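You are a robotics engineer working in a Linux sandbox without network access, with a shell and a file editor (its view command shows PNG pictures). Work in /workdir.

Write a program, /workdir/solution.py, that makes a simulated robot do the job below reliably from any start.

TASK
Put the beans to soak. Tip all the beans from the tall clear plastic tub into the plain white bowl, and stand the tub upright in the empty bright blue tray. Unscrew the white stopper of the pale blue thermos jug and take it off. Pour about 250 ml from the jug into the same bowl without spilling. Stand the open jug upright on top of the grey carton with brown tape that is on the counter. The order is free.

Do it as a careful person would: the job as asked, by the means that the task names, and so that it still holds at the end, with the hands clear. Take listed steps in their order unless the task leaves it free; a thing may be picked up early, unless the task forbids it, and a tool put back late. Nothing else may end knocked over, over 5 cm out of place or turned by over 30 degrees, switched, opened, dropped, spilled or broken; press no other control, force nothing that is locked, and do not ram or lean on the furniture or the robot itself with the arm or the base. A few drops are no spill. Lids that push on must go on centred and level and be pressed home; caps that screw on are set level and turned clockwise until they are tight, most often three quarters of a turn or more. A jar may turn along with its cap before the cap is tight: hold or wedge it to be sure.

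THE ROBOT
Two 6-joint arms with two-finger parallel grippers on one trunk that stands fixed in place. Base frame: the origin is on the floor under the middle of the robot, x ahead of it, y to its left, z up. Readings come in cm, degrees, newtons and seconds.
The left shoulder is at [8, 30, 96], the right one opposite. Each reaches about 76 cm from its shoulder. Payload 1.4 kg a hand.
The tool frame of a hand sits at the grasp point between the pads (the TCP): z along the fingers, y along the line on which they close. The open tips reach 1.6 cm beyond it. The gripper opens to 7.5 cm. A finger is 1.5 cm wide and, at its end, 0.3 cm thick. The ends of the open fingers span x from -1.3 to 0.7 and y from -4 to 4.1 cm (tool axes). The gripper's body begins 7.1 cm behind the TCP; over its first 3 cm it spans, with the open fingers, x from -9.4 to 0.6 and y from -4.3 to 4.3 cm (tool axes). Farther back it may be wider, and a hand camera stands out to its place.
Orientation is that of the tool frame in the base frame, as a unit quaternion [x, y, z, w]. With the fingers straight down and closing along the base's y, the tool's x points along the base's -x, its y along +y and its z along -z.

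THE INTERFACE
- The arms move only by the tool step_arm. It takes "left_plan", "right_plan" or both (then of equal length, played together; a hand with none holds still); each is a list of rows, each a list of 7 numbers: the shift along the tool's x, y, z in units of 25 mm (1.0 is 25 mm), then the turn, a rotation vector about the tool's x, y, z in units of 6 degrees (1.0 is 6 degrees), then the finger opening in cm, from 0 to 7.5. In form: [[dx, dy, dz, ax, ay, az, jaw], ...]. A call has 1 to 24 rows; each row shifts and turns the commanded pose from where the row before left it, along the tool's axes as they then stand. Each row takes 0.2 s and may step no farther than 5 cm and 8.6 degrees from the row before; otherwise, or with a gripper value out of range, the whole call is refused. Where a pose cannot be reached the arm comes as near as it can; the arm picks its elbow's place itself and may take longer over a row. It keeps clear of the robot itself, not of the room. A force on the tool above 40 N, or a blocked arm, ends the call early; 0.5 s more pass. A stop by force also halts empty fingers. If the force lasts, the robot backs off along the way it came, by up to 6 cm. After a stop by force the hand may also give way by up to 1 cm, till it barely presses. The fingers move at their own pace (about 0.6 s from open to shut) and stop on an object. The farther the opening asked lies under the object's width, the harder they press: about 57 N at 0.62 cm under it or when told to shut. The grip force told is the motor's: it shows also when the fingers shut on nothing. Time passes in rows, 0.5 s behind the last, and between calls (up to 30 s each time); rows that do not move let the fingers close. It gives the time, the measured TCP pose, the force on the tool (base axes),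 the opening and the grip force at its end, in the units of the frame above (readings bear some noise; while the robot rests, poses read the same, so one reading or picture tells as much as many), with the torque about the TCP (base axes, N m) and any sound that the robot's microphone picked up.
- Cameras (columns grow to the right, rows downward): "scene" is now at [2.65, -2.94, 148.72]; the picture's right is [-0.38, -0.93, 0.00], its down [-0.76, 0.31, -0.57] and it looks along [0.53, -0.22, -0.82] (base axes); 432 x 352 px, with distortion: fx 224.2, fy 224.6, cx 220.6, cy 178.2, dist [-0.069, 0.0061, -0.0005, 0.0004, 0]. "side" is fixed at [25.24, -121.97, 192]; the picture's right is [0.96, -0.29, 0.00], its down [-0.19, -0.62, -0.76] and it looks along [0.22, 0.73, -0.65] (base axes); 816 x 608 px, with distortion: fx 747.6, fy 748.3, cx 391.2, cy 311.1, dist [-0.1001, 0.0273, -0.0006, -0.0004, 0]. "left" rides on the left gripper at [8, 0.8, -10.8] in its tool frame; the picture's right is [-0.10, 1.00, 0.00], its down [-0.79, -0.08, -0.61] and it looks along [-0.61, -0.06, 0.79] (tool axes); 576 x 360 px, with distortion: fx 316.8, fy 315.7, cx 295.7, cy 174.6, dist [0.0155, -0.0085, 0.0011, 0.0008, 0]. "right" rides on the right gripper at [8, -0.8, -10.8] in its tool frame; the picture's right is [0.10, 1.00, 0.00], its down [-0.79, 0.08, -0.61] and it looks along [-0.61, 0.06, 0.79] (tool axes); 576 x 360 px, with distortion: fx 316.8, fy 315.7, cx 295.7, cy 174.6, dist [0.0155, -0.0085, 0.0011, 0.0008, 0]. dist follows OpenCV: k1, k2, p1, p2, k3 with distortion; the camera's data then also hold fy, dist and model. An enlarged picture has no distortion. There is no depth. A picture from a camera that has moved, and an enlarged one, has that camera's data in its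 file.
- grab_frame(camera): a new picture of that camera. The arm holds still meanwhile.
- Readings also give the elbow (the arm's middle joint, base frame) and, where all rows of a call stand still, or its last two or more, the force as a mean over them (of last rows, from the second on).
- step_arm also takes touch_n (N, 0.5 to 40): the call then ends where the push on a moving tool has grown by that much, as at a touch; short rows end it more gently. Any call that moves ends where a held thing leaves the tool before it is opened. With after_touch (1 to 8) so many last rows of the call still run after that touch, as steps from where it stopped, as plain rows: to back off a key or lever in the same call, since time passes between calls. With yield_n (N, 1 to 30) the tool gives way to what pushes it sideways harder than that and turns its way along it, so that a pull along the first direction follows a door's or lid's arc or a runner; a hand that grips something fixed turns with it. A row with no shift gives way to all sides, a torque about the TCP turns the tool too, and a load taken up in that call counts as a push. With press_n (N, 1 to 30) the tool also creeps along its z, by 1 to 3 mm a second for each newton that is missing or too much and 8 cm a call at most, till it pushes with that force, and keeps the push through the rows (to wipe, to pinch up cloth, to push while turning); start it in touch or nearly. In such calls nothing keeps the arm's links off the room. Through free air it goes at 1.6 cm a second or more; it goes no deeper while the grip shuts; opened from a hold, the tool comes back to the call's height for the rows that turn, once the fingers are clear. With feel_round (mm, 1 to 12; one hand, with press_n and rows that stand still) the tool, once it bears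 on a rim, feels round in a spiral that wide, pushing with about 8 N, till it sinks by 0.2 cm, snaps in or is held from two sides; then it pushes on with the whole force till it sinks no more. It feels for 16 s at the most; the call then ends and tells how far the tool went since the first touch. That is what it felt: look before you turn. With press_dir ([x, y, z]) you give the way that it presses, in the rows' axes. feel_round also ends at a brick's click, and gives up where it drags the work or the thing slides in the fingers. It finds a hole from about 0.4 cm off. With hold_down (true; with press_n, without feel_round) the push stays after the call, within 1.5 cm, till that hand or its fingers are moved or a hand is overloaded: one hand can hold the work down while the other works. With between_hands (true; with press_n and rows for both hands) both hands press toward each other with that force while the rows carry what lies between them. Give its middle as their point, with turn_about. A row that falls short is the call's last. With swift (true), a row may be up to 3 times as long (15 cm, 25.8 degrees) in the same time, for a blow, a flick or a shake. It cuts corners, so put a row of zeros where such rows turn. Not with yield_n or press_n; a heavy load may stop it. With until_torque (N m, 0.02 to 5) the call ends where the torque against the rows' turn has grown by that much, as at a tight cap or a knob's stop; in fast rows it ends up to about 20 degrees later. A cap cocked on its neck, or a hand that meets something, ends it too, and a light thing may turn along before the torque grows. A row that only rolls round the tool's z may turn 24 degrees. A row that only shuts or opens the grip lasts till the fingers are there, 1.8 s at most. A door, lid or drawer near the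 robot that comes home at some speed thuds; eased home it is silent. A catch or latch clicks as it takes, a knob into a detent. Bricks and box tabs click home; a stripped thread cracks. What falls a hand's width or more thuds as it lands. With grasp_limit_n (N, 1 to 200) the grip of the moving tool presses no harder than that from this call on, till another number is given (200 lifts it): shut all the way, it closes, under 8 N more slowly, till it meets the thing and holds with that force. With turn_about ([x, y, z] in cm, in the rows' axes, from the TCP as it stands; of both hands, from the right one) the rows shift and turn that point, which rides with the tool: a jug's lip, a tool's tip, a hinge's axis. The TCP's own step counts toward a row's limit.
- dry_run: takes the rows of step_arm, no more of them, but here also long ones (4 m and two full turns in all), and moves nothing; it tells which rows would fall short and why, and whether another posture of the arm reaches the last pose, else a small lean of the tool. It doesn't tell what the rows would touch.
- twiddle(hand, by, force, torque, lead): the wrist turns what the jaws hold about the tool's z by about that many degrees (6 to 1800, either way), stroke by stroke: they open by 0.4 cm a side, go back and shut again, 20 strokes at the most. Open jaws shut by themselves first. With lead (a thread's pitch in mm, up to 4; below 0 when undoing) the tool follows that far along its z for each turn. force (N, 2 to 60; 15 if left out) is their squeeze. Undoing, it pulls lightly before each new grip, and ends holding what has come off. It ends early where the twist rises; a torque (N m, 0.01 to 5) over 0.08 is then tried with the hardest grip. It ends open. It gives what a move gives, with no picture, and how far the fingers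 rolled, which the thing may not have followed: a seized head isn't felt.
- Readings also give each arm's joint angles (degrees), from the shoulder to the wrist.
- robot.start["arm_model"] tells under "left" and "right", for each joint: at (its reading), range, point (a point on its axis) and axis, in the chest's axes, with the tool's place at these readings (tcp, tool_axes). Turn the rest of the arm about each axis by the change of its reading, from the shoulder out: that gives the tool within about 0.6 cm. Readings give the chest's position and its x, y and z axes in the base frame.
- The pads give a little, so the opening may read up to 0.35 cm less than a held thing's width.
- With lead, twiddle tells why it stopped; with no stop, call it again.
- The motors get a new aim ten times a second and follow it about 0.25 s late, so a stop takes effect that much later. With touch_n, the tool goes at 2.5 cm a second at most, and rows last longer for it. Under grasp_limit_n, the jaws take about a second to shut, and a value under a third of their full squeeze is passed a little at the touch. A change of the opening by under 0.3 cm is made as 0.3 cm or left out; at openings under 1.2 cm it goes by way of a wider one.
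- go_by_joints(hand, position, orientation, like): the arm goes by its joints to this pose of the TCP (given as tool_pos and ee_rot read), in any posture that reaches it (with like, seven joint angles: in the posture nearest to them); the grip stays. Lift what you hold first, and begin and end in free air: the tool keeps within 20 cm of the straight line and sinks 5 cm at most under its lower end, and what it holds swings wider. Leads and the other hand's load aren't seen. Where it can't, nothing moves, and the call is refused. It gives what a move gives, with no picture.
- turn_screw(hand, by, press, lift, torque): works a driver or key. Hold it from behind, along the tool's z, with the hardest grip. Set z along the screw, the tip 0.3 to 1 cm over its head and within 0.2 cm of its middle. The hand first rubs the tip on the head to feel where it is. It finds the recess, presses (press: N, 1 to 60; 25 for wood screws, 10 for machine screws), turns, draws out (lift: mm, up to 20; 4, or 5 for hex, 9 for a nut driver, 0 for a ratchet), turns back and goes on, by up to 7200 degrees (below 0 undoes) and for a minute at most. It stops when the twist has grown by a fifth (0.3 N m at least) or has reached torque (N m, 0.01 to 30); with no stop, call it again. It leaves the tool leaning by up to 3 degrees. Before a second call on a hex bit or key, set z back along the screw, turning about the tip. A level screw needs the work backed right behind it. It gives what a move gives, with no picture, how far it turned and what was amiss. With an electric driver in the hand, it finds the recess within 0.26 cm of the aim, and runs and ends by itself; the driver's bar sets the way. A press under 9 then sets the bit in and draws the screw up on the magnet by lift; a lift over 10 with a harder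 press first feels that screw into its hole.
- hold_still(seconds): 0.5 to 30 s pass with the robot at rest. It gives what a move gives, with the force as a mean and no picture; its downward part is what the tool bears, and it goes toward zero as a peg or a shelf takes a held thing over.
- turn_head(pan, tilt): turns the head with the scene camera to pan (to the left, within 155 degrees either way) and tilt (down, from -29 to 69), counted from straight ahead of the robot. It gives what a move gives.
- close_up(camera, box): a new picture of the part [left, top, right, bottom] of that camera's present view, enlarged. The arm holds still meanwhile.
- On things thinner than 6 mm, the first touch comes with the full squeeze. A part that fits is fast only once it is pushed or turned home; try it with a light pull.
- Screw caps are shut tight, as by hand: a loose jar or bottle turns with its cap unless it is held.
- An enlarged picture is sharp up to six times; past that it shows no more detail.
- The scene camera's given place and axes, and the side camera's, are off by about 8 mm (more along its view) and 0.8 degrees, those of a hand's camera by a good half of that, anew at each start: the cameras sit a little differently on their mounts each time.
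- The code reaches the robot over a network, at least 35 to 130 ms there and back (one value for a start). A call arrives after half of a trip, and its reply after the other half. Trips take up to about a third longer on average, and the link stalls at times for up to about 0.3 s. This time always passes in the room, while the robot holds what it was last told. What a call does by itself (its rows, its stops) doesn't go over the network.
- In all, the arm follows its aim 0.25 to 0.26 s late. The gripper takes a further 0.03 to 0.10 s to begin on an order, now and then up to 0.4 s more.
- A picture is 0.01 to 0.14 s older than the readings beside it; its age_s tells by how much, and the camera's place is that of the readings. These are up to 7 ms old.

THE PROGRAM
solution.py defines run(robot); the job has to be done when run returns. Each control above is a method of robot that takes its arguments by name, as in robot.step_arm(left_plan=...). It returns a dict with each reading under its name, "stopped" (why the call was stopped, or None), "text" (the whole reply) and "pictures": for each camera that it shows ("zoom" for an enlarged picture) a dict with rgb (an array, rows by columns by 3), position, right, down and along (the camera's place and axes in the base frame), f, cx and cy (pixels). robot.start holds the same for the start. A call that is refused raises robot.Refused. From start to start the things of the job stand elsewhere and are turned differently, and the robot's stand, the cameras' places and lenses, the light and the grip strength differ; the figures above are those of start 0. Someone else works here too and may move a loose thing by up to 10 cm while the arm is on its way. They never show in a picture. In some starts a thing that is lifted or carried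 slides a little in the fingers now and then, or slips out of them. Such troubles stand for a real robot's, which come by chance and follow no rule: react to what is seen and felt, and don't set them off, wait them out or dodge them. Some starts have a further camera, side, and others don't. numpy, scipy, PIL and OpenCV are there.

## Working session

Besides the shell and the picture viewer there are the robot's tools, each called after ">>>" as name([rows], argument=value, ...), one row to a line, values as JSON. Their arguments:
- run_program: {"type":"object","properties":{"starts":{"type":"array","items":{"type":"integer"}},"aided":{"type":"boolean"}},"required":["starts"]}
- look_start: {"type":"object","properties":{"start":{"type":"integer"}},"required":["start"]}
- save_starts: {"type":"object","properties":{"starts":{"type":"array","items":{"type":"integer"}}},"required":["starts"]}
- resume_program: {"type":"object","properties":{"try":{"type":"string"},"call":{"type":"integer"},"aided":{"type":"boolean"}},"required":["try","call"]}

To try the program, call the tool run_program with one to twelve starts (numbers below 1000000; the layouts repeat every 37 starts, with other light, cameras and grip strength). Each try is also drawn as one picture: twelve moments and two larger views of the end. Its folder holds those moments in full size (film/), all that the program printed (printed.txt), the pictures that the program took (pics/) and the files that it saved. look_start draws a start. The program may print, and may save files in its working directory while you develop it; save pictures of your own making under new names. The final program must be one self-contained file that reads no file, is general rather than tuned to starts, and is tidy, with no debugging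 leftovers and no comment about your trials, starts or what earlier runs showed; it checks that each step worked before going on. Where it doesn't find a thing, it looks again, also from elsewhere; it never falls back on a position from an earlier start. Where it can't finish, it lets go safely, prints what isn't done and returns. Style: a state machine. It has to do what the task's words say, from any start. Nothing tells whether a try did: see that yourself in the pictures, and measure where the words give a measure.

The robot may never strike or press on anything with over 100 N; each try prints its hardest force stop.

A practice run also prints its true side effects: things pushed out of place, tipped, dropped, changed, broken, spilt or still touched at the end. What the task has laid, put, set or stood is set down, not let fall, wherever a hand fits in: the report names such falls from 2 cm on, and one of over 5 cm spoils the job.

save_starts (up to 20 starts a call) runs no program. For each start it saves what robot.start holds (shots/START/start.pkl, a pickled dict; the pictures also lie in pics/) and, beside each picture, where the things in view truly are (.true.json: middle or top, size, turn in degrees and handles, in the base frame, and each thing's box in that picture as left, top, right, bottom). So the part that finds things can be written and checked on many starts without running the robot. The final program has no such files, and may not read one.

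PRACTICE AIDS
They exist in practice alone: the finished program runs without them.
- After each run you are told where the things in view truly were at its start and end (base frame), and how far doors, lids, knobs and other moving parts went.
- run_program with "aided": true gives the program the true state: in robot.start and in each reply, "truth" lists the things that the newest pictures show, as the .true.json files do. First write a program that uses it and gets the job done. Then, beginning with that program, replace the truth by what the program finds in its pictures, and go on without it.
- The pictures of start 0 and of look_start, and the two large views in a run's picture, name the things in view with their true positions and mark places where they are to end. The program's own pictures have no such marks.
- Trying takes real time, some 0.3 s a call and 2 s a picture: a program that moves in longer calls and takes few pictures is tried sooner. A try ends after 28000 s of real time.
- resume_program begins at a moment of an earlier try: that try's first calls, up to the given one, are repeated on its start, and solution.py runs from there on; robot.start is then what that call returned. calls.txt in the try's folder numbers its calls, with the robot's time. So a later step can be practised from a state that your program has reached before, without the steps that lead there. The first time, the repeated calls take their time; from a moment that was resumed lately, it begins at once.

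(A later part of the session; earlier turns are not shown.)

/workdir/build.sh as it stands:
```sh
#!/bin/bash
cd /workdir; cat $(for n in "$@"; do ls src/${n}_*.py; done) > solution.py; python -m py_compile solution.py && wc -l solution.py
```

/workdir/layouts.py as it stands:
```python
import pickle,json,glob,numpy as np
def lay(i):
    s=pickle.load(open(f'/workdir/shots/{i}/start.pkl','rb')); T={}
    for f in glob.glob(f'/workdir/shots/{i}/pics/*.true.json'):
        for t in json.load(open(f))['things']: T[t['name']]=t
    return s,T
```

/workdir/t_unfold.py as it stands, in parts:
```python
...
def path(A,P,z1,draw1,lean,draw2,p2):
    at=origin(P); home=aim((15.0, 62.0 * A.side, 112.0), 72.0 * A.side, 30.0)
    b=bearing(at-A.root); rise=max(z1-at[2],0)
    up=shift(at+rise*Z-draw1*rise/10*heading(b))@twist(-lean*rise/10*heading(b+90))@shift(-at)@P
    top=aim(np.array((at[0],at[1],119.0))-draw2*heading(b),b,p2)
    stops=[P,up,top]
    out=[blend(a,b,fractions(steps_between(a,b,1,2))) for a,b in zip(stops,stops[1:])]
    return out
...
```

```bash
cd /workdir && cat src/96_aided.py; cat lg.py; cat /tmp/w.py
```

```text
import pickle, traceback, time, os, re
np.set_printoptions(precision=1, suppress=True, linewidth=220)
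LOG = open('log.txt', 'w', buffering=1)
def say(*a): print(*a, file=LOG)
JOB = []; LAST = {'T': {}}; SEEN = {}; KINDS = set()
def tr(r): return {t['name']: t for t in r.get('truth') or []}
TRUE = {'jug': 'thermos jug', 'tub': 'bean tub', 'bowl': 'noodle bowl', 'tray': 'blue tray', 'carton': 'spare straw carton'}
def brief(*names):
    return ' '.join(f"{n.split()[-1]} {t.get('centre', t.get('top'))} y{t.get('yaw', 0):.0f} t{t.get('tilt', 0)}" for n, t in LAST['T'].items() if n in names)
def keep(tag, **extra):
    keep.n = getattr(keep, 'n', 0) + 1
    os.makedirs('data', exist_ok=True)
    r = LAST['pic']; cam, pic = next(iter(r['pictures'].items())); pic = dict(pic); rgb = pic.pop('rgb')
    pic['png'] = cv2.imencode('.png', rgb)[1].tobytes()
    job = JOB[0]
    pickle.dump(dict(tag=tag, pic=pic, truth=r.get('truth'), mount=job.eyes.mounts[LAST['cam']], t=LAST.get('t'), clutter=job.eyes.clutter,
                     arms={a.hand: dict(pose=a.pose, bias=a.bias, opening=a.opening, load=a.load.pose, weight=a.load.weight) for a in job.arms},
                     things={n: (t.at, t.yaw) for n, t in job.things.items()}, **extra), open(f'data/{keep.n:03d}_{tag}.pkl', 'wb'))
    return keep.n
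class Spy:
    def __init__(self, robot): self.robot = robot; self.start = robot.start; self.Refused = robot.Refused; self.n = 0
    def __getattr__(self, name):
        f = getattr(self.robot, name)
        def call(**kw):
            r = f(**kw); self.n += 1; LAST['n'] = self.n
            if 't' in r: LAST['t'] = r['t']
            if name in ('grab_frame', 'close_up'): LAST.update(pic=r, cam=kw['camera'])
            if r.get('truth'): LAST['T'] = tr(r)
            busy = {a.load.name for a in JOB[0].arms} | {a.hold.thing for a in JOB[0].arms if a.hold and a.jaw == 0}
            for n, t in tr(r).items():
                at = np.array(t.get('centre', t.get('top')), float); key = {v: k for k, v in TRUE.items()}.get(n, n)
                if key in busy or 'stopper' in n: SEEN.pop(n, None); continue
                if n in SEEN and length(SEEN[n] - at) > 0.5 and 'centre' in t and 'size' in t: say('     MOVED', self.n, n, SEEN[n], '->', at, 't', t.get('tilt')); SEEN[n] = at
                SEEN.setdefault(n, at)
            if name in ('step_arm', 'go_by_joints', 'hold_still'):
                for l in r.get('text', '').split('\n'):
                    if l.strip() and not re.match(r'(t|left_|right_|chest|head pan|truth|camera|picture|scene|side|left|right)\S*( \S+){0,2}:', l):
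                        k = re.sub(r'[-\d.]+', '', l)[:40]
                        if 'so far' not in l and (k not in KINDS or re.search('short|clear|sound|thud|stop|left the|slip|slid', l)): say('     NOTE', self.n, name, l[:260])
                        KINDS.add(k)
                notes = [(k, r[k]) for k in r if 'reach' in k or 'sound' in k or 'heard' in k or 'clear' in k or 'micro' in k]
                if notes: say('     NOTE', self.n, name, notes)
            return r
        return call
DEPTH = [0]
def logged(name):
    f = getattr(Arm, name)
    def g(self, *a, **k):
        DEPTH[0] += 1
        try: return f(self, *a, **k)
        finally:
            DEPTH[0] -= 1
            if not DEPTH[0]:
                say(f" [{LAST.get('n')} {LAST.get('t', 0):.0f}] {self.hand[0]} {name} at {origin(self.pose)} err {origin(self.pose) - origin(self.goal)} {np.round(rotvec(self.pose @ inverse(self.goal)))} W {self.load.weight:.1f} op {self.opening} F {self.squeeze:.0f}")
    setattr(Arm, name, g)
for _n in ('hop', 'follow', 'glide', 'travel', 'settle', 'relax', 'set_jaw', 'lift', 'weigh', 'land', 'unfold', 'release'): logged(_n)
_fit = View.fit
def fit(self, model, pose, *a, **k):
    out = _fit(self, model, pose, *a, **k); LAST['fit'] = out; p, m = out
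    name = {jug_outline: 'jug', open_jug_outline: 'jug', held_jug_outline: 'jug', mouth_outline: 'jug', tub_top_outline: 'tub', tub_outline: 'tub', bowl_outline: 'bowl', tray_outline: 'tray', carton_outline: 'carton'}.get(model)
    if name and LAST.get('cam') == 'scene' and not LAST.get('quiet'):
        th = things_from(LAST['T']).get(name); n = keep('zoom_' + name, guess=pose, seen=p, match=m, model=model.__name__)
        say(f'   #{n} inspect {model.__name__[:-8]} m{m:.2f} {origin(p)} y{bearing(p[:3, 0]):.0f} t{tilt_of(p):.1f} guess {origin(p) - origin(pose)} t{tilt_of(pose):.1f} true', f'{th.at} y{th.yaw:.0f} t{LAST["T"][TRUE[name]].get("tilt")}' if th else '')
    return out
View.fit = fit
_fit_tub = fit_tub
def fit_tub(*a):
    out = _fit_tub(*a); LAST['fit'] = out; return out
_standing = Eyes.standing
def standing(self, look, pose, floor=COUNTER):
    out = _standing(self, look, pose, floor); say('   standing', look.outline.__name__[:-8], out.at, round(out.yaw)); return out
Eyes.standing = standing
_sight = Eyes.sight
def sight(self, arm, pose, *a):
    part = arm.hold; name = {top_outline: 'knob', handle_outline: 'handle', tub_outline: 'tub'}[part.outline]
    out = _sight(self, arm, pose, *a)
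    p, m = LAST['fit']; n = keep(f'{arm.hand}_{name}', guess=pose, seen=p, match=m)
    R = spin(Z, -yaw_of(arm.pose))[:3, :3]
    say(f'   #{n} sight {name} m{m:.2f} off {R @ (placed(p, part.middle) - placed(pose, part.middle))} rot {np.round(R @ rotvec(p @ inverse(pose)))} bias {arm.bias}', brief(TRUE[part.thing], 'thermos stopper'))
    return out
Eyes.sight = sight
_glance = Eyes.glance
def glance(self):
    _glance(self); keep('wide')
Eyes.glance = glance
def told(name):
    f = getattr(Eyes, name)
    def g(self, x):
        LAST['quiet'] = True; out = None
        try:
            out = f(self, x); return out
        finally:
            LAST['quiet'] = False; h = JOB[0].holder
            say(f'   #{keep(name, seen=LAST["fit"][0])} {name} {out if not isinstance(out, float) else round(out)} m{LAST["fit"][1]:.2f} tilt {tilt_of(h.goal @ h.load.pose):.1f}/{tilt_of(h.held):.1f}', brief('thermos jug') if name == 'water_in' else '')
    setattr(Eyes, name, g)
for _n in ('is_open', 'water_in', 'beans_in_bowl', 'beans_in_tub'): told(_n)
_rise = Job.stopper_rise
def stopper_rise(self, anchor):
    out = _rise(self, anchor); say(f'   rise {out:.1f} holder {origin(self.holder.pose)} q {np.round(self.turner.solve(self.turner.pose))}', brief('thermos jug', 'thermos stopper')); return out
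Job.stopper_rise = stopper_rise
def state_logged(name):
    f = getattr(Job, name)
    def g(self):
        say('==', name, LAST.get('n'), 't%.0f' % LAST.get('t', 0), 'real %.0f' % (time.time() - T0))
        try: return f(self)
        except Exception as e: say('!! SETBACK', name, repr(e)); raise
    g.__name__ = name; setattr(Job, name, g)
for _n in 'unfold survey review recover let_go turn_jug hold_jug unscrew stow_stopper lift_jug pour_water place_jug take_tub tip_beans check_beans place_tub'.split(): state_logged(_n)
T0 = time.time()
def run(robot):
    job = Job(Spy(robot)); JOB.append(job)
    try: job.run(); say('== end', LAST.get('n'), 't%.0f' % LAST.get('t', 0), job.done)
    except Exception:
        say(traceback.format_exc()); print(traceback.format_exc()[-300:])
import sys,re,glob
# lg.py run [state..] [-g pattern] : compact log of these states
a=sys.argv[1:]; pat=None
if '-g' in a: k=a.index('-g'); pat=a[k+1]; a=a[:k]+a[k+2:]
for run in sorted(glob.glob(f'/workdir/runs/{a[0]}')):
  want=a[1:]; on=not want; print('#####',run[14:])
  for l in open(f'{run}/log.txt'):
    if l.startswith('=='): on=(not want) or l.split()[1] in want
    if on and (not l.startswith('  File') and not l.startswith('    ') and not l.startswith('Traceback') or 'NOTE' in l) and (not pat or re.search(pat,l)):
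        l=re.sub(r'(?<!m)(?<![\d])(\d+\.\d)\d+',r'\1',l); l=re.sub(r'\s+',' ',l).replace('[ ','[').replace(' ]',']'); l=re.sub(r'(\d)\.(?=[ \]])',r'\1',l); l=re.sub(r'-0(?=[ \]])','0',l)
        if l.strip(): print(l.strip()[:220])
import glob,re,sys
for run in sorted(glob.glob('runs/'+sys.argv[1])):
    try: L=open(run+'/log.txt').read().split('\n')
    except: continue
    out=[]
    for l in L:
        m=re.match(r'\s+#(\d+) water_in (\d+) m(\S+) tilt (\S+)/(\S+)',l)
        if m and int(m[2])>12: out.append(f"{m[4]}:{m[2]}")
    print(run[5:],' '.join(out))
```

```bash
cd /workdir && python lg.py '038_start7' place_tub | cut -c1-200 | tail -40; python lg.py '038_start44' place_tub | cut -c1-200 | tail -32
```

```text
##### 038_start7
== place_tub 67 t113 real 314
#39 inspect tray m0.85 [88.8 -15.3 85.1] y80 t1.4 guess [-0.1 0 0.1] t0.0 true [87.2 -15.1 85] y80 tNone
#40 sight tub m0.69 off [0 0 0] rot [0 0 0] bias [-0.4 -0.2 1.2] tub [36.3, -18.8, 113.8] y27 t43 stopper [40.3, 9.7, 109.3] y169 t0
[71 125] r travel at [76.5 -19.9 103.3] err [-0.6 -0.3 0.7] [0 0 0] W 0.3 op 7.2 F 40
[73 126] r settle at [77.2 -19.5 102.9] err [0.1 0 0.3] [0 0 0] W 0.3 op 7.2 F 40
#41 sight tub m0.71 off [0.3 0 0.6] rot [0 -2 0] bias [-0.4 -0.2 1.2] tub [78.1, -19.3, 100.9] y-21 t21
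#42 inspect tray m0.67 [88.5 -15.2 84.8] y80 t0.2 guess [-0.4 0.1 -0.2] t0.0 true [87.2 -15.1 85] y80 t0
#44 inspect tray m0.66 [88.6 -15.2 84.8] y80 t0.4 guess [-0.3 0.1 -0.2] t0.0 true [87.2 -15.1 85] y80 t0
#45 inspect tray m0.61 [84.3 -15.1 87.6] y80 t1.6 guess [4.4 -1.3 2.6] t0.0 true [87.2 -15.1 85] y80 t0
#46 inspect tray m0.47 [87.2 -7.6 86.3] y87 t0.9 guess [-1.6 -1.3 1.3] t0.0 true [87.2 -15.1 85] y80 t0
[80 132] r glide at [77.9 -19.3 96.8] err [0.1 0 0.4] [1 0 0] W 0.3 op 7.2 F 40
[87 139] r land at [79.1 -18.9 93.3] err [0 0 0] [0 0 0] W 0.0 op 7.2 F 40
PEEK land [79.1 -18.9 93.3] bend 15 op 7.2 pitch 16 tub [78.6, -18.9, 91.1] y-19 t6 tray [87.3, -15.1, 88.7] y80 t0
[89 140] r relax at [79.1 -18.9 93.2] err [0 0 0] [0 0 0] W 0.0 op 7.2 F 40
PEEK set_jaw [79.1 -18.9 93.2] bend 16 op 7.5 pitch 16 tub [79.1, -18.8, 90.8] y-13 t0 tray [87.3, -15.1, 88.7] y80 t0
[91 142] r release at [79.1 -18.9 93.2] err [0 -0.1 0] [0 0 0] W 0.0 op 7.5 F 0
[92 142] r glide at [79.1 -18.9 93.2] err [0 -0.1 0] [0 0 0] W 0.0 op 7.5 F 0
[93 144] r glide at [75.8 -20.2 93.2] err [-0.1 0.1 -1] [0 2 0] W 0.0 op 7.5 F 0
[94 145] r set_jaw at [76.7 -20.1 96.4] err [0.8 0.2 2.2] [0 -4 0] W 0.0 op 7.2 F 41
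PEEK set_jaw [76.7 -20.1 96.4] bend 41 op 7.2 pitch 12 tub [78.5, -19.1, 90.8] y-13 t0 tray [87.3, -15.1, 88.7] y80 t0
[96 146] r glide at [78 -19.6 96.3] err [0.3 -0.1 2.8] [0 -4 0] W 0.0 op 7.2 F 42
NOTE 97 step_arm right hand out of reach, approached as far as the arm can: row 1 (row 1: the arm is stretched; short by 0.0 cm and 4.0 degrees)
NOTE 97 step_arm [('right hand out of reach, approached as far as the arm can', 'row 1 (row 1: the arm is stretched; short by 0.0 cm and 4.0 degrees)')]
PEEK set_jaw [78 -19.7 96.5] bend 31 op 7.5 pitch 12 tub [79.9, -19.0, 90.8] y-13 t0 tray [87.3, -15.1, 88.7] y80 t0
[98 148] r release at [78 -19.7 96.5] err [0.3 -0.2 3] [0 -4 0] W 0.0 op 7.5 F 0
[99 149] r glide at [76 -20.1 93.6] err [0.1 0.2 -0.6] [0 -4 0] W 0.0 op 7.5 F 0
[100 151] r set_jaw at [76 -20.1 93.5] err [0.1 0.2 -0.7] [0 -3 0] W 0.0 op 6.4 F 0
PEEK set_jaw [76 -20.1 93.5] bend 47 op 6.4 pitch 13 tub [79.7, -18.6, 90.8] y-18 t0 tray [87.3, -15.2, 88.7] y80 t0
PEEK set_jaw [75.9 -20.1 93.5] bend 48 op 7.5 pitch 13 tub [79.8, -18.8, 90.8] y-17 t0 tray [87.4, -15.3, 88.7] y81 t0
[103 152] r release at [75.9 -20.1 93.5] err [0.1 0.2 -0.8] [0 -4 0] W 0.0 op 7.5 F 0
[104 153] r glide at [75.9 -20.1 93.5] err [0.1 0.2 -0.8] [0 -4 0] W 0.0 op 7.5 F 0
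[105 155] r glide at [74.1 -20.7 99.4] err [-0.4 0.2 -1.8] [0 -2 0] W 0.0 op 7.5 F 0
[106 157] r set_jaw at [74.1 -20.7 99.6] err [-0.4 0.2 -1.7] [0 -3 0] W 0.0 op 6.4 F 0
[108 163] r travel at [14.2 -62.4 107.7] err [-0.8 -0.4 -4.3] [0 -4 1] W 0.0 op 6.4 F 0
[109 164] r hop at [15 -62 111.9] err [0 0 -0.1] [0 0 0] W 0.0 op 6.4 F 0
#47 beans_in_bowl True m0.90 tilt 120.0/120.4
#43 sight tub m0.67 off [0 0 0] rot [0 0 0] bias [-0.8 0.1 1.2] tub [43.9, -9.2, 114.2] y-38 t46 stopper [40.3, 9.7, 109.3] y169 t0
[73 120] r travel at [77 -20.3 103.6] err [-0.5 -0.1 0.9] [0 0 0] W 0.3 op 7.2 F 40
[74 120] r settle at [77.4 -20.3 103] err [-0.1 0 0.3] [0 0 0] W 0.3 op 7.2 F 40
#44 sight tub m0.67 off [0.3 0 0.5] rot [0 -2 0] bias [-0.8 0.1 1.2] tub [78.1, -19.8, 100.8] y-21 t23
#45 inspect tray m0.67 [88.9 -15.7 85] y80 t0.1 guess [-0.4 0.2 0] t0.0 true [87.2 -15.1 85] y80 t0
#47 inspect tray m0.66 [89.1 -15.7 84.9] y81 t0.3 guess [-0.2 0.1 -0.1] t0.0 true [87.2 -15.1 85] y80 t0
#48 inspect tray m0.62 [84.7 -15.5 87.7] y80 t1.6 guess [4.5 -1.2 2.7] t0.0 true [87.2 -15.1 85] y80 t0
#49 inspect tray m0.63 [94.4 -15.9 81.4] y80 t2.3 guess [-3.8 1.5 -3.6] t0.0 true [87.2 -15.1 85] y80 t0
[81 127] r glide at [78.3 -20 97.1] err [0.1 0 0.5] [0 -1 0] W 0.3 op 7.2 F 40
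[87 133] r land at [79.5 -19.7 93.5] err [0.1 -0.1 0.1] [0 0 0] W 0.0 op 7.2 F 40
PEEK land [79.5 -19.7 93.5] bend 18 op 7.2 pitch 15 tub [78.8, -19.3, 91.1] y-19 t6 tray [87.2, -15.1, 88.7] y80 t0
[89 134] r relax at [79.4 -19.8 93.4] err [-0.1 0 -0.1] [0 0 0] W 0.0 op 7.2 F 40
PEEK set_jaw [79.5 -19.7 94] bend 17 op 7.5 pitch 15 tub [79.2, -19.2, 90.8] y-15 t0 tray [87.2, -15.1, 88.7] y80 t0
[91 135] r release at [79.5 -19.7 94] err [0 0 0.6] [0 0 0] W 0.0 op 7.5 F 0
[92 136] r glide at [79.5 -19.7 94] err [0 0 0.5] [0 0 0] W 0.0 op 7.5 F 0
[93 138] r glide at [76.4 -20.9 94.2] err [0.2 0.2 -0.3] [0 0 0] W 0.0 op 7.5 F 0
[94 139] r set_jaw at [76.9 -20.8 96] err [0.6 0.3 1.6] [0 -3 0] W 0.0 op 6.9 F 42
PEEK set_jaw [76.9 -20.8 96] bend 42 op 6.9 pitch 13 tub [79.0, -19.3, 90.8] y-16 t0 tray [87.2, -15.1, 88.7] y80 t0
[96 140] r glide at [78.3 -20.4 95.9] err [0.2 -0.1 2.2] [0 -3 0] W 0.0 op 6.9 F 41
PEEK set_jaw [78.3 -20.4 95.9] bend 32 op 7.5 pitch 13 tub [80.4, -19.2, 90.8] y-16 t0 tray [87.2, -15.1, 88.7] y80 t0
[98 142] r release at [78.3 -20.4 95.9] err [0.2 -0.1 2.1] [0 -2 0] W 0.0 op 7.5 F 0
[99 143] r glide at [76.4 -20.8 93.8] err [0.1 0.3 -0.7] [0 0 0] W 0.0 op 7.5 F 0
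[100 144] r set_jaw at [76.3 -20.9 93.6] err [0.1 0.2 -0.9] [0 1 0] W 0.0 op 6.3 F 0
PEEK set_jaw [76.3 -20.9 93.6] bend 43 op 6.3 pitch 16 tub [80.3, -19.2, 90.8] y-16 t0 tray [87.1, -15.2, 88.7] y80 t0
PEEK set_jaw [76.3 -20.9 93.6] bend 43 op 7.4 pitch 16 tub [80.4, -19.5, 90.8] y-15 t0 tray [87.2, -15.4, 88.7] y81 t0
[103 146] r release at [76.3 -20.9 93.6] err [0 0.2 -0.9] [0 0 0] W 0.0 op 7.4 F 0
[104 147] r glide at [76.3 -20.9 93.6] err [0 0.2 -0.9] [0 0 0] W 0.0 op 7.4 F 0
[105 149] r glide at [75 -21.5 99.8] err [0.1 0.2 -1.6] [0 1 0] W 0.0 op 7.4 F 0
[106 150] r set_jaw at [74.9 -21.5 100] err [0 0.2 -1.4] [0 1 0] W 0.0 op 6.4 F 0
[108 157] r travel at [15.3 -62.2 112.2] err [0.3 -0.2 0.2] [0 0 1] W 0.0 op 6.4 F 0
[109 157] r hop at [15 -62 111.9] err [0 0 -0.1] [0 0 0] W 0.0 op 6.4 F 0
#50 beans_in_bowl True m0.91 tilt 120.0/120.4
```

```bash
cd /workdir && ./build.sh 10 20 30 40 50 60 70 72 74 80 95 96 && (time (seq 0 36 | xargs -P 2 -n1 python fake.py > /tmp/fake.out 2>&1)); grep -l -E "SETBACK|Traceback" /tmp/fk/*/log.txt; grep -h -E "SETBACK" /tmp/fk/*/log.txt | sort | uniq -c; tail -5 /tmp/fake.out
```

```text
2055 solution.py
34 right sim 395 calls 348 cpu 14 2
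The bowl holds 224 ml.
35 left sim 387 calls 337 cpu 14 2
The bowl holds 224 ml.
36 right sim 397 calls 348 cpu 14 2
real	4m18.434s
user	7m48.427s
sys	0m24.416s
```

```bash
cd /workdir && ./build.sh 10 20 30 40 50 60 70 72 74 80 && awk 'length > 120 {print FILENAME": "FNR}' solution.py; python -m pyflakes solution.py 2>&1 | head; grep -n -E "open\(|pickle|truth" solution.py
```

```text
1930 solution.py
python3.13: No module named pyflakes
1377:    def is_open(self, jug):
1683:            self.done["stopper"] = self.done["stopper"] or self.eyes.is_open(jug)
1796:        self.done["stopper"] = self.eyes.is_open(self.things["jug"])
```

>>> run_program(starts=[200,201,202,203,204,205,206,207,208,209,210,211])

```text
start 200: the program ran to its end; ended at 587 s after 536 calls; force stops 0; side effects: none; picture: runs/039_start200/film.png
truly, at the start (base frame, cm): bean tub middle [51.6, -35.6, 90.5], turned 71.0 degrees; noodle bowl middle [48.4, -8.4, 89.2], turned -55.0 degrees; blue tray top [80.7, -8.5, 85.3], turned -91.0 degrees; thermos jug middle [45.1, 19.1, 97.1], turned -69.0 degrees; spare straw carton middle [69.1, 23.5, 89.5], turned -79.0 degrees; thermos stopper middle [44.1, 21.9, 109.3], turned -69.0 degrees; stock drawer middle [50.6, 22.7, 70.4], slid to 0.0 (shut 0.0, open 33.0); kettle switch middle [61.6, -40.2, 88.8], turned to 0.0 degrees (shut 0.0, open 14.0); tool drawer middle [50.6, -33.8, 70.4], slid to 0.0 (shut 0.0, open 33.0); kettle middle [71.5, -41.3, 96.4], turned -110.0 degrees; sponge middle [62.0, 73.0, 86.6]; kettle base middle [72.6, -38.3, 86.1], turned -110.0 degrees; kettle lid middle [72.5, -38.7, 106.5], turned to -0.0 degrees (shut 0.0, open 82.0)
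truly, at the end (base frame, cm): bean tub middle [73.2, -12.7, 90.8], turned 133.0 degrees; noodle bowl middle [48.4, -8.4, 89.2], turned -55.0 degrees; blue tray top [80.7, -8.5, 85.3], turned -91.0 degrees; thermos jug middle [68.0, 25.7, 106.1], turned 141.0 degrees; spare straw carton middle [69.1, 23.5, 89.5], turned -79.0 degrees; thermos stopper middle [36.2, -46.2, 87.3], turned 130.0 degrees
truly, parts that move: stock drawer slides from 0 (shut) to 330 (open) mm: 0 at the start, 0 to 0 on the way, 0 at the end; kettle switch turns from 0 (shut) to 14 (open) degrees: 0 at the start, 0 to 0 on the way, 0 at the end; tool drawer slides from 0 (shut) to 330 (open) mm: 0 at the start, 0 to 0 on the way, 0 at the end; kettle lid turns from 0 (shut) to 82 (open) degrees: -0 at the start, -0 to -0 on the way, -0 at the end
The bowl holds 255 ml.

start 201: the program ran to its end; ended at 583 s after 507 calls; force stops 0; side effects: none; picture: runs/039_start201/film.png
truly, at the start (base frame, cm): bean tub middle [32.7, -37.1, 90.5], turned 61.0 degrees; noodle bowl middle [45.1, -15.2, 89.2], turned -67.0 degrees; blue tray top [84.5, -4.9, 85.3], turned 93.0 degrees; thermos jug middle [51.9, 17.6, 97.1], turned 5.0 degrees; spare straw carton middle [81.2, 22.4, 89.5], turned -4.0 degrees; tool drawer middle [50.6, -33.8, 70.4], slid to 0.0 (shut 0.0, open 33.0); kettle switch middle [61.6, -40.2, 88.8], turned to 0.0 degrees (shut 0.0, open 14.0); stock drawer middle [50.6, 22.7, 70.4], slid to 0.0 (shut 0.0, open 33.0); thermos stopper middle [48.9, 17.4, 109.3], turned 5.0 degrees; kettle middle [71.5, -41.3, 96.4], turned -110.0 degrees; kettle base middle [72.6, -38.3, 86.1], turned -110.0 degrees; kettle lid middle [72.5, -38.7,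 106.5], turned to -0.0 degrees (shut 0.0, open 82.0)
truly, at the end (base frame, cm): bean tub middle [77.3, -10.3, 90.8], turned 137.0 degrees; noodle bowl middle [45.1, -15.2, 89.2], turned -67.0 degrees; blue tray top [84.5, -4.9, 85.3], turned 93.0 degrees; thermos jug middle [75.9, 25.6, 106.0], turned 120.0 degrees; spare straw carton middle [81.2, 22.4, 89.5], turned -4.0 degrees; thermos stopper middle [46.7, -50.4, 87.3], turned -130.0 degrees
truly, parts that move: tool drawer slides from 0 (shut) to 330 (open) mm: 0 at the start, 0 to 0 on the way, 0 at the end; kettle switch turns from 0 (shut) to 14 (open) degrees: 0 at the start, 0 to 0 on the way, 0 at the end; stock drawer slides from 0 (shut) to 330 (open) mm: 0 at the start, 0 to 0 on the way, 0 at the end; kettle lid turns from 0 (shut) to 82 (open) degrees: -0 at the start, -0 to -0 on the way, -0 at the end
The bowl holds 241 ml.

start 202: the program ran to its end; ended at 643 s after 560 calls; force stops 0; side effects: none; picture: runs/039_start202/film.png
truly, at the start (base frame, cm): bean tub middle [45.0, -43.6, 90.5], turned 33.0 degrees; noodle bowl middle [51.3, -24.3, 89.2], turned 90.0 degrees; blue tray top [78.8, -17.4, 85.3], turned 95.0 degrees; thermos jug middle [53.3, 8.9, 97.1], turned -91.0 degrees; spare straw carton middle [78.6, 10.6, 89.5], turned -172.0 degrees; stock drawer middle [50.6, 12.7, 70.4], slid to 0.0 (shut 0.0, open 33.0); thermos stopper middle [53.4, 11.9, 109.3], turned -91.0 degrees; tool drawer middle [50.6, -43.8, 70.4], slid to 0.0 (shut 0.0, open 33.0); kettle switch middle [61.6, -50.2, 88.8], turned to 0.0 degrees (shut 0.0, open 14.0); sponge middle [62.0, 63.0, 86.6]; kettle middle [71.5, -51.3, 96.4], turned -110.0 degrees; kettle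 base middle [72.6, -48.3, 86.1], turned -110.0 degrees
truly, at the end (base frame, cm): bean tub middle [74.9, -13.9, 90.8], turned 79.0 degrees; noodle bowl middle [51.3, -24.3, 89.2], turned 90.0 degrees; blue tray top [78.8, -17.4, 85.3], turned 95.0 degrees; thermos jug middle [72.0, 13.6, 106.1], turned 120.0 degrees; spare straw carton middle [78.6, 10.6, 89.5], turned -171.0 degrees; large preserved egg middle [48.8, 80.4, 92.5], turned -95.0 degrees; wiping cloth middle [38.1, 91.6, 86.5], its own corners [[35.0, 88.1, 85.3], [29.4, 96.3, 86.4], [40.9, 103.8, 86.6], [39.4, 84.0, 87.4]], 48% lying open
truly, parts that move: stock drawer slides from 0 (shut) to 330 (open) mm: 0 at the start, 0 to 0 on the way, 0 at the end; tool drawer slides from 0 (shut) to 330 (open) mm: 0 at the start, 0 to 0 on the way, 0 at the end; kettle switch turns from 0 (shut) to 14 (open) degrees: 0 at the start, 0 to 0 on the way, 0 at the end; kettle lid turns from 0 (shut) to 82 (open) degrees: -0 at the start, -0 to -0 on the way, -0 at the end
The bowl holds 250 ml.

start 203: the program ran to its end; ended at 563 s after 472 calls; force stops 0; side effects: none; picture: runs/039_start203/film.png
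truly, at the start (base frame, cm): bean tub middle [41.4, -25.2, 90.5], turned 134.0 degrees; noodle bowl middle [42.3, -7.7, 89.2], turned 174.0 degrees; blue tray top [81.4, -7.8, 85.3], turned 177.0 degrees; thermos jug middle [36.4, 14.2, 97.1], turned 179.0 degrees; spare straw carton middle [67.3, 28.3, 89.5], turned -135.0 degrees; kettle switch middle [61.6, -40.2, 88.8], turned to 0.0 degrees (shut 0.0, open 14.0); tool drawer middle [50.6, -33.8, 70.4], slid to 0.0 (shut 0.0, open 33.0); stock drawer middle [50.6, 22.7, 70.4], slid to 0.0 (shut 0.0, open 33.0); kettle base middle [72.6, -38.3, 86.1], turned -110.0 degrees; kettle middle [71.5, -41.3, 96.4], turned -110.0 degrees; thermos stopper middle [39.4, 14.2, 109.3], turned 179.0 degrees; kettle lid middle [72.5, -38.7, 106.5], turned to -0.0 degrees (shut 0.0, open 82.0); blue tray middle [81.4, -7.8, 88.7], turned 177.0 degrees
truly, at the end (base frame, cm): bean tub middle [78.5, -14.0, 90.8], turned 142.0 degrees; noodle bowl middle [42.3, -7.7, 89.2], turned 174.0 degrees; blue tray top [81.4, -7.8, 85.3], turned 177.0 degrees; thermos jug middle [64.6, 31.0, 106.1], turned 127.0 degrees; spare straw carton middle [67.3, 28.3, 89.5], turned -135.0 degrees; thermos stopper middle [46.9, -46.2, 87.3], turned -156.0 degrees
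truly, parts that move: kettle switch turns from 0 (shut) to 14 (open) degrees: 0 at the start, 0 to 0 on the way, 0 at the end; tool drawer slides from 0 (shut) to 330 (open) mm: 0 at the start, 0 to 0 on the way, 0 at the end; stock drawer slides from 0 (shut) to 330 (open) mm: 0 at the start, 0 to 0 on the way, 0 at the end; kettle lid turns from 0 (shut) to 82 (open) degrees: -0 at the start, -0 to -0 on the way, -0 at the end
The bowl holds 260 ml.

start 204: the program ran to its end; ended at 532 s after 447 calls; force stops 0; side effects: none; picture: runs/039_start204/film.png
truly, at the start (base frame, cm): bean tub middle [51.6, -38.4, 90.5], turned 35.0 degrees; noodle bowl middle [54.5, -10.6, 89.2], turned 5.0 degrees; blue tray top [86.2, -15.0, 85.3], turned -85.0 degrees; thermos jug middle [42.0, 19.9, 97.1], turned 124.0 degrees; spare straw carton middle [72.0, 20.8, 89.5], turned 80.0 degrees; thermos stopper middle [43.7, 17.4, 109.3], turned 124.0 degrees; stock drawer middle [50.6, 12.7, 70.4], slid to 0.0 (shut 0.0, open 33.0); tool drawer middle [50.6, -43.8, 70.4], slid to 0.0 (shut 0.0, open 33.0); kettle switch middle [61.6, -50.2, 88.8], turned to 0.0 degrees (shut 0.0, open 14.0); sponge middle [62.0, 63.0, 86.6]; bag drawer middle [50.7, 64.0, 70.5], slid to 0.0 (shut 0.0, open 33.0); kettle middle [71.5, -51.3, 96.4], turned -110.0 degrees; kettle base middle [72.6, -48.3, 86.1], turned -110.0 degrees; kettle lid middle [72.5, -48.7, 106.5], turned to -0.0 degrees (shut 0.0, open 82.0)
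truly, at the end (base frame, cm): bean tub middle [77.8, -19.2, 90.8], turned 109.0 degrees; noodle bowl middle [54.5, -10.6, 89.2], turned 5.0 degrees; blue tray top [84.6, -15.3, 85.3], turned -84.0 degrees; thermos jug middle [72.0, 23.4, 106.0], turned 135.0 degrees; spare straw carton middle [72.1, 20.8, 89.5], turned 80.0 degrees; thermos stopper middle [39.7, -58.2, 87.3], turned 131.0 degrees; large preserved egg middle [48.8, 80.4, 92.5], turned -95.0 degrees; wiping cloth middle [38.1, 91.6, 86.5], its own corners [[35.0, 88.1, 85.3], [29.4, 96.3, 86.4], [40.9, 103.8, 86.6], [39.4, 84.0, 87.4]], 48% lying open; large preserved egg middle [49.3, 85.8, 92.5], turned 85.0 degrees
truly, parts that move: stock drawer slides from 0 (shut) to 330 (open) mm: 0 at the start, 0 to 0 on the way, 0 at the end; tool drawer slides from 0 (shut) to 330 (open) mm: 0 at the start, 0 to 0 on the way, 0 at the end; kettle switch turns from 0 (shut) to 14 (open) degrees: 0 at the start, 0 to 0 on the way, 0 at the end; bag drawer slides from 0 (shut) to 330 (open) mm: 0 at the start, 0 to 0 on the way, 0 at the end; kettle lid turns from 0 (shut) to 82 (open) degrees: -0 at the start, -0 to -0 on the way, -0 at the end; spray bottle trigger turns from 0 (shut) to 20 (open) degrees: -0 at the start, -0 to -0 on the way, -0 at the end
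The bowl holds 270 ml.

start 205: the program ran to its end; ended at 581 s after 469 calls; force stops 0; side effects: none; picture: runs/039_start205/film.png
truly, at the start (base frame, cm): bean tub middle [42.1, -17.3, 90.5], turned 89.0 degrees; noodle bowl middle [45.5, 1.6, 89.2], turned -149.0 degrees; blue tray top [79.3, 5.2, 85.3], turned -7.0 degrees; thermos jug middle [38.4, 25.6, 97.1], turned 2.0 degrees; spare straw carton middle [74.3, 32.5, 89.5], turned 176.0 degrees; kettle switch middle [61.6, -30.2, 88.8], turned to 0.0 degrees (shut 0.0, open 14.0); tool drawer middle [50.6, -23.8, 70.4], slid to 0.0 (shut 0.0, open 33.0); stock drawer middle [50.6, 32.7, 70.4], slid to 0.0 (shut 0.0, open 33.0); thermos stopper middle [35.4, 25.5, 109.3], turned 2.0 degrees; kettle middle [71.5, -31.3, 96.4], turned -110.0 degrees; kettle base middle [72.6, -28.3, 86.1], turned -110.0 degrees; kettle lid middle [72.5, -28.7, 106.5], turned to -0.0 degrees (shut 0.0, open 82.0)
truly, at the end (base frame, cm): bean tub middle [78.7, 10.8, 90.8], turned 80.0 degrees; noodle bowl middle [45.5, 1.6, 89.2], turned -149.0 degrees; blue tray top [79.3, 5.2, 85.3], turned -7.0 degrees; thermos jug middle [70.2, 34.4, 106.1], turned 139.0 degrees; spare straw carton middle [74.3, 32.5, 89.5], turned 176.0 degrees; thermos stopper middle [37.9, -37.4, 87.3], turned -170.0 degrees
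truly, parts that move: kettle switch turns from 0 (shut) to 14 (open) degrees: 0 at the start, 0 to 0 on the way, 0 at the end; tool drawer slides from 0 (shut) to 330 (open) mm: 0 at the start, 0 to 0 on the way, 0 at the end; stock drawer slides from 0 (shut) to 330 (open) mm: 0 at the start, 0 to 0 on the way, 0 at the end; kettle lid turns from 0 (shut) to 82 (open) degrees: -0 at the start, -0 to -0 on the way, -0 at the end
The bowl holds 250 ml.

start 206: the program ran to its end; ended at 696 s after 573 calls; force stops 0; side effects: none; picture: runs/039_start206/film.png
truly, at the start (base frame, cm): bean tub middle [48.6, -14.5, 90.5], turned -82.0 degrees; noodle bowl middle [49.5, 12.1, 89.2], turned 180.0 degrees; blue tray top [84.1, 17.5, 85.3], turned -174.0 degrees; thermos jug middle [45.5, 47.9, 97.1], turned -65.0 degrees; spare straw carton middle [70.1, 53.8, 89.5], turned 105.0 degrees; kettle switch middle [61.6, -20.2, 88.8], turned to 0.0 degrees (shut 0.0, open 14.0); stock drawer middle [50.6, 42.7, 70.4], slid to 0.0 (shut 0.0, open 33.0); tool drawer middle [50.6, -13.8, 70.4], slid to 0.0 (shut 0.0, open 33.0); thermos stopper middle [44.3, 50.6, 109.3], turned -65.0 degrees; kettle middle [71.5, -21.3, 96.4], turned -110.0 degrees; kettle base middle [72.6, -18.3, 86.1], turned -110.0 degrees; kettle lid middle [72.5, -18.7, 106.5], turned to -0.0 degrees (shut 0.0, open 82.0)
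truly, at the end (base frame, cm): bean tub middle [80.4, 23.5, 90.8], turned -30.0 degrees; noodle bowl middle [49.5, 12.1, 89.2], turned 180.0 degrees; blue tray top [84.0, 17.5, 85.3], turned -173.0 degrees; thermos jug middle [69.5, 55.7, 106.1], turned 160.0 degrees; spare straw carton middle [70.1, 53.8, 89.5], turned 105.0 degrees
truly, parts that move: kettle switch turns from 0 (shut) to 14 (open) degrees: 0 at the start, 0 to 0 on the way, 0 at the end; stock drawer slides from 0 (shut) to 330 (open) mm: 0 at the start, 0 to 0 on the way, 0 at the end; tool drawer slides from 0 (shut) to 330 (open) mm: 0 at the start, 0 to 0 on the way, 0 at the end; kettle lid turns from 0 (shut) to 82 (open) degrees: -0 at the start, -0 to -0 on the way, -0 at the end
The bowl holds 246 ml.

start 207: the program ran to its end; ended at 551 s after 452 calls; force stops 0; side effects: none; picture: runs/039_start207/film.png
truly, at the start (base frame, cm): bean tub middle [42.2, -44.6, 90.5], turned 80.0 degrees; noodle bowl middle [41.3, -20.4, 89.2], turned 27.0 degrees; blue tray top [79.8, -14.1, 85.3], turned -84.0 degrees; thermos jug middle [44.2, 16.4, 97.1], turned 138.0 degrees; spare straw carton middle [68.1, 19.7, 89.5], turned -79.0 degrees; thermos stopper middle [46.4, 14.4, 109.3], turned 138.0 degrees; kettle switch middle [61.6, -50.2, 88.8], turned to 0.0 degrees (shut 0.0, open 14.0); stock drawer middle [50.6, 12.7, 70.4], slid to 0.0 (shut 0.0, open 33.0); tool drawer middle [50.6, -43.8, 70.4], slid to 0.0 (shut 0.0, open 33.0)
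truly, at the end (base frame, cm): bean tub middle [74.0, -20.4, 90.8], turned 97.0 degrees; noodle bowl middle [41.3, -20.4, 89.2], turned 27.0 degrees; blue tray top [79.8, -14.4, 85.3], turned -84.0 degrees; thermos jug middle [67.5, 22.2, 106.0], turned 137.0 degrees; spare straw carton middle [68.1, 19.7, 89.5], turned -79.0 degrees; thermos stopper middle [35.5, -62.6, 87.3], turned 162.0 degrees; large preserved egg middle [48.8, 80.4, 92.5], turned -95.0 degrees
truly, parts that move: kettle switch turns from 0 (shut) to 14 (open) degrees: 0 at the start, 0 to 0 on the way, 0 at the end; stock drawer slides from 0 (shut) to 330 (open) mm: 0 at the start, 0 to 0 on the way, 0 at the end; tool drawer slides from 0 (shut) to 330 (open) mm: 0 at the start, 0 to 0 on the way, 0 at the end; kettle lid turns from 0 (shut) to 82 (open) degrees: -0 at the start, -0 to -0 on the way, -0 at the end
The bowl holds 260 ml.

start 208: the program ran to its end; ended at 561 s after 482 calls; force stops 0; side effects: none; picture: runs/039_start208/film.png
truly, at the start (base frame, cm): bean tub middle [35.4, -20.2, 90.5], turned -104.0 degrees; noodle bowl middle [52.8, -15.3, 89.2], turned -3.0 degrees; blue tray top [79.4, -7.0, 85.3], turned -170.0 degrees; thermos jug middle [40.6, 28.9, 97.1], turned 153.0 degrees; spare straw carton middle [70.8, 27.7, 89.5], turned -81.0 degrees; tool drawer middle [50.6, -33.8, 70.4], slid to 0.0 (shut 0.0, open 33.0); kettle switch middle [61.6, -40.2, 88.8], turned to 0.0 degrees (shut 0.0, open 14.0); thermos stopper middle [43.2, 27.5, 109.3], turned 153.0 degrees; stock drawer middle [50.6, 22.7, 70.4], slid to 0.0 (shut 0.0, open 33.0); kettle middle [71.5, -41.3, 96.4], turned -110.0 degrees; kettle base middle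 [72.6, -38.3, 86.1], turned -110.0 degrees; kettle lid middle [72.5, -38.7, 106.5], turned to -0.0 degrees (shut 0.0, open 82.0)
truly, at the end (base frame, cm): bean tub middle [73.9, 0.3, 90.8], turned -58.0 degrees; noodle bowl middle [52.8, -15.3, 89.2], turned -3.0 degrees; blue tray top [79.4, -6.9, 85.3], turned -170.0 degrees; thermos jug middle [66.5, 29.8, 106.1], turned 143.0 degrees; spare straw carton middle [70.8, 27.7, 89.5], turned -81.0 degrees; thermos stopper middle [44.1, -42.3, 87.3], turned -153.0 degrees
truly, parts that move: tool drawer slides from 0 (shut) to 330 (open) mm: 0 at the start, 0 to 0 on the way, 0 at the end; kettle switch turns from 0 (shut) to 14 (open) degrees: 0 at the start, 0 to 0 on the way, 0 at the end; stock drawer slides from 0 (shut) to 330 (open) mm: 0 at the start, 0 to 0 on the way, 0 at the end; kettle lid turns from 0 (shut) to 82 (open) degrees: -0 at the start, -0 to -0 on the way, -0 at the end
The bowl holds 260 ml.

start 209: the program ran to its end; ended at 621 s after 547 calls; force stops 0; side effects: none; picture: runs/039_start209/film.png
truly, at the start (base frame, cm): bean tub middle [52.3, -30.1, 90.5], turned 84.0 degrees; noodle bowl middle [46.1, -0.1, 89.2], turned -122.0 degrees; blue tray top [76.9, -0.8, 85.3], turned -94.0 degrees; thermos jug middle [46.5, 27.6, 97.1], turned -57.0 degrees; spare straw carton middle [75.7, 30.7, 89.5], turned -5.0 degrees; thermos stopper middle [44.9, 30.1, 109.3], turned -57.0 degrees; tool drawer middle [50.6, -23.8, 70.4], slid to 0.0 (shut 0.0, open 33.0); kettle switch middle [61.6, -30.2, 88.8], turned to 0.0 degrees (shut 0.0, open 14.0); kettle middle [71.5, -31.3, 96.4], turned -110.0 degrees; kettle base middle [72.6, -28.3, 86.1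], turned -110.0 degrees; stock drawer middle [50.6, 32.7, 70.4], slid to 0.0 (shut 0.0, open 33.0)
truly, at the end (base frame, cm): bean tub middle [67.2, -6.3, 90.8], turned 159.0 degrees; noodle bowl middle [46.1, -0.1, 89.2], turned -122.0 degrees; blue tray top [76.7, -1.1, 85.3], turned -94.0 degrees; thermos jug middle [73.6, 33.8, 106.0], turned 128.0 degrees; spare straw carton middle [75.7, 30.7, 89.5], turned -5.0 degrees; thermos stopper middle [40.3, -42.2, 87.3], turned 120.0 degrees
truly, parts that move: tool drawer slides from 0 (shut) to 330 (open) mm: 0 at the start, 0 to 0 on the way, 0 at the end; kettle switch turns from 0 (shut) to 14 (open) degrees: 0 at the start, 0 to 0 on the way, 0 at the end; stock drawer slides from 0 (shut) to 330 (open) mm: 0 at the start, 0 to 0 on the way, 0 at the end; kettle lid turns from 0 (shut) to 82 (open) degrees: -0 at the start, -0 to -0 on the way, -0 at the end
The bowl holds 265 ml.

start 210: the program ran to its end; ended at 628 s after 544 calls; force stops 0; side effects: none; picture: runs/039_start210/film.png
truly, at the start (base frame, cm): bean tub middle [40.3, -50.9, 90.5], turned -138.0 degrees; noodle bowl middle [51.5, -17.4, 89.2], turned -153.0 degrees; blue tray top [79.0, -19.0, 85.3], turned 0.0 degrees; thermos jug middle [52.9, 9.2, 97.1], turned -100.0 degrees; spare straw carton middle [72.8, 21.8, 89.5], turned -84.0 degrees; stock drawer middle [50.6, 12.7, 70.4], slid to 0.0 (shut 0.0, open 33.0); thermos stopper middle [53.4, 12.1, 109.3], turned -100.0 degrees; tool drawer middle [50.6, -43.8, 70.4], slid to 0.0 (shut 0.0, open 33.0); kettle switch middle [61.6, -50.2, 88.8], turned to 0.0 degrees (shut 0.0, open 14.0); sponge middle [62.0, 63.0, 86.6]
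truly, at the end (base frame, cm): bean tub middle [77.6, -25.4, 90.8], turned -118.0 degrees; noodle bowl middle [51.5, -17.4, 89.2], turned -153.0 degrees; blue tray top [79.0, -19.0, 85.3], turned 0.0 degrees; thermos jug middle [68.3, 24.5, 106.1], turned 128.0 degrees; spare straw carton middle [72.8, 21.8, 89.5], turned -84.0 degrees; thermos stopper middle [35.9, -33.6, 87.3], turned -172.0 degrees; large preserved egg middle [48.8, 80.4, 92.5], turned -95.0 degrees
truly, parts that move: stock drawer slides from 0 (shut) to 330 (open) mm: 0 at the start, 0 to 0 on the way, 0 at the end; tool drawer slides from 0 (shut) to 330 (open) mm: 0 at the start, 0 to 0 on the way, 0 at the end; kettle switch turns from 0 (shut) to 14 (open) degrees: 0 at the start, 0 to 0 on the way, 0 at the end; kettle lid turns from 0 (shut) to 82 (open) degrees: -0 at the start, -0 to -0 on the way, -0 at the end
The bowl holds 250 ml.

start 211: the program ran to its end; ended at 613 s after 507 calls; force stops 0; side effects: none; picture: runs/039_start211/film.png
truly, at the start (base frame, cm): bean tub middle [49.5, -28.5, 90.5], turned 165.0 degrees; noodle bowl middle [48.4, -3.5, 89.2], turned 77.0 degrees; blue tray top [84.0, -5.6, 85.3], turned -97.0 degrees; thermos jug middle [51.9, 21.8, 97.1], turned 144.0 degrees; spare straw carton middle [74.9, 24.7, 89.5], turned -85.0 degrees; tool drawer middle [50.6, -33.8, 70.4], slid to 0.0 (shut 0.0, open 33.0); stock drawer middle [50.6, 22.7, 70.4], slid to 0.0 (shut 0.0, open 33.0); kettle switch middle [61.6, -40.2, 88.8], turned to 0.0 degrees (shut 0.0, open 14.0); thermos stopper middle [54.3, 20.0, 109.3], turned 144.0 degrees; kettle middle [71.5, -41.3, 96.4], turned -110.0 degrees; kettle base middle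 [72.6, -38.3, 86.1], turned -110.0 degrees
truly, at the end (base frame, cm): bean tub middle [77.1, -8.3, 90.8], turned -128.0 degrees; noodle bowl middle [48.4, -3.5, 89.2], turned 77.0 degrees; blue tray top [84.0, -5.6, 85.3], turned -97.0 degrees; thermos jug middle [72.6, 27.2, 106.1], turned 124.0 degrees; spare straw carton middle [74.9, 24.7, 89.5], turned -85.0 degrees; thermos stopper middle [40.5, -45.2, 87.3], turned 175.0 degrees
truly, parts that move: tool drawer slides from 0 (shut) to 330 (open) mm: 0 at the start, 0 to 0 on the way, 0 at the end; stock drawer slides from 0 (shut) to 330 (open) mm: 0 at the start, 0 to 0 on the way, 0 at the end; kettle switch turns from 0 (shut) to 14 (open) degrees: 0 at the start, 0 to 0 on the way, 0 at the end; kettle lid turns from 0 (shut) to 82 (open) degrees: -0 at the start, -0 to -0 on the way, -0 at the end
The bowl holds 255 ml.
```

```bash
cd /workdir && ls runs/039_start200 runs/039_start200/film && ls runs/039_start200/pics | wc -l && ls runs/039_start200/pics | tail -12 && cat runs/039_start200/printed.txt | tail -5 && mkdir -p old/v34 && cp src/* solution.py old/v34/
```

```text
runs/039_start200:
calls.txt
film
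film.png
pics
printed.txt
solution.py

runs/039_start200/film:
00_0s.png
01_23s.png
02_56s.png
03_87s.png
04_112s.png
05_168s.png
06_236s.png
07_354s.png
08_415s.png
09_452s.png
10_513s.png
11_587s.png
348
552_scene.json
552_scene.png
553_zoom.json
553_zoom.png
554_zoom.json
554_zoom.png
555_zoom.json
555_zoom.png
574_zoom.json
574_zoom.png
575_zoom.json
575_zoom.png
The bowl holds 255 ml.
```

View /workdir/runs/039_start200/film.png

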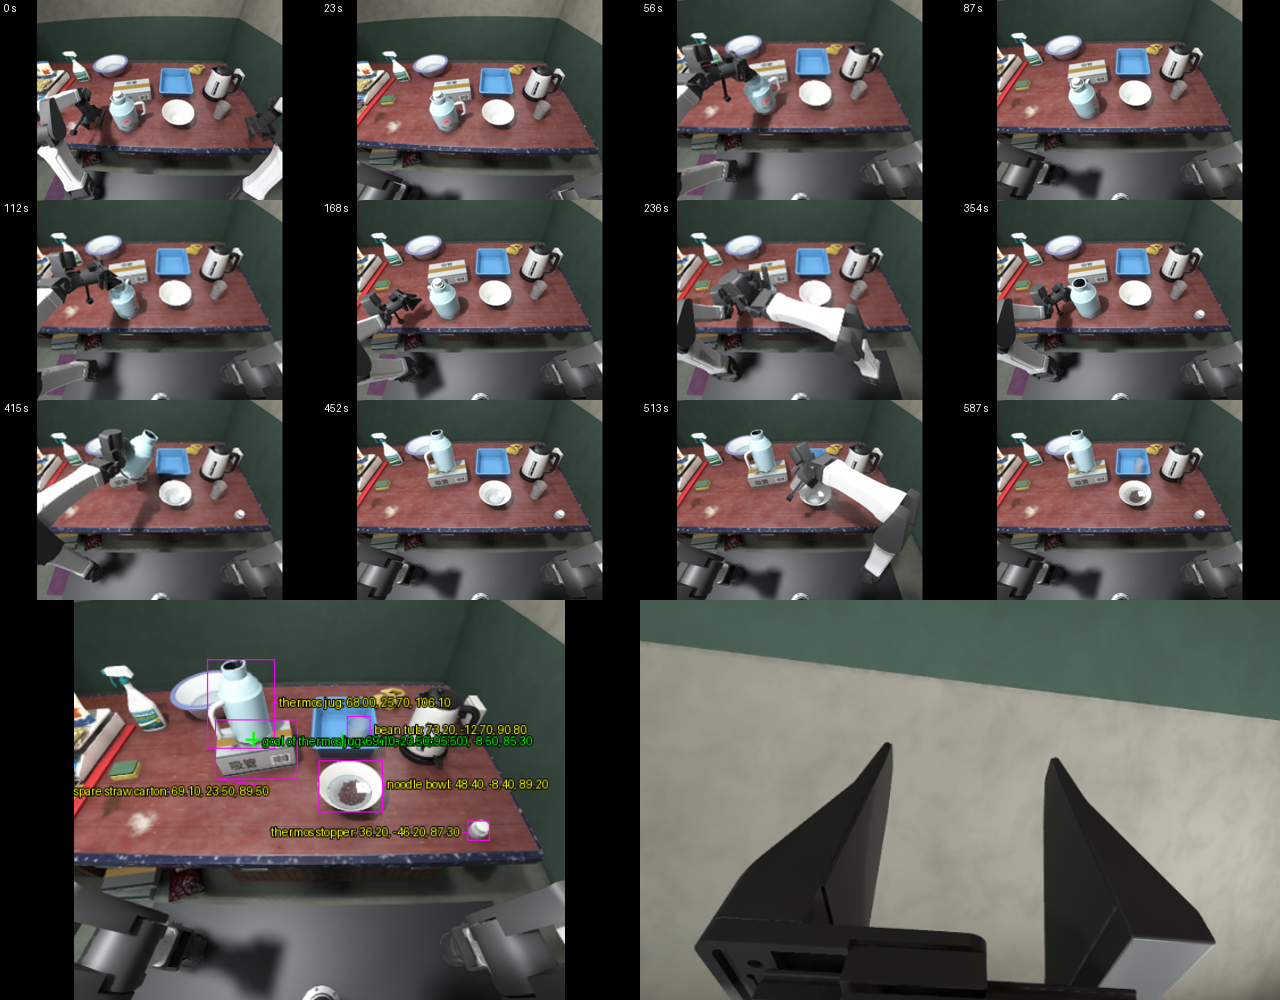

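```bash
cd /workdir && cat > /tmp/endm.py <<'E'
import sys,glob,cv2,numpy as np,json,os
runs=sorted(glob.glob('/workdir/runs/'+sys.argv[1]))
tiles=[]
for r in runs:
    z=sorted(glob.glob(r+'/pics/*_zoom.png'),key=lambda p:int(os.path.basename(p).split('_')[0]))
    f=sorted(glob.glob(r+'/film/*.png'))[-1]
    ims=[cv2.resize(cv2.imread(p),(220,220),interpolation=cv2.INTER_AREA) for p in z[-2:]]
    e=cv2.imread(f); h,w=e.shape[:2]
    ims.append(cv2.resize(e[int(.12*h):int(.72*h),int(.12*w):int(.92*w)],(360,220),interpolation=cv2.INTER_AREA))
    t=np.hstack(ims); cv2.putText(t,r.split('start')[-1],(4,18),0,0.6,(0,255,255),2); tiles.append(t)
while len(tiles)%2: tiles.append(np.zeros_like(tiles[0]))
cv2.imwrite('/tmp/endm.png',np.vstack([np.hstack(tiles[k:k+2]) for k in range(0,len(tiles),2)]))
E
python /tmp/endm.py '039_*' && echo ok
```

```text
ok
```

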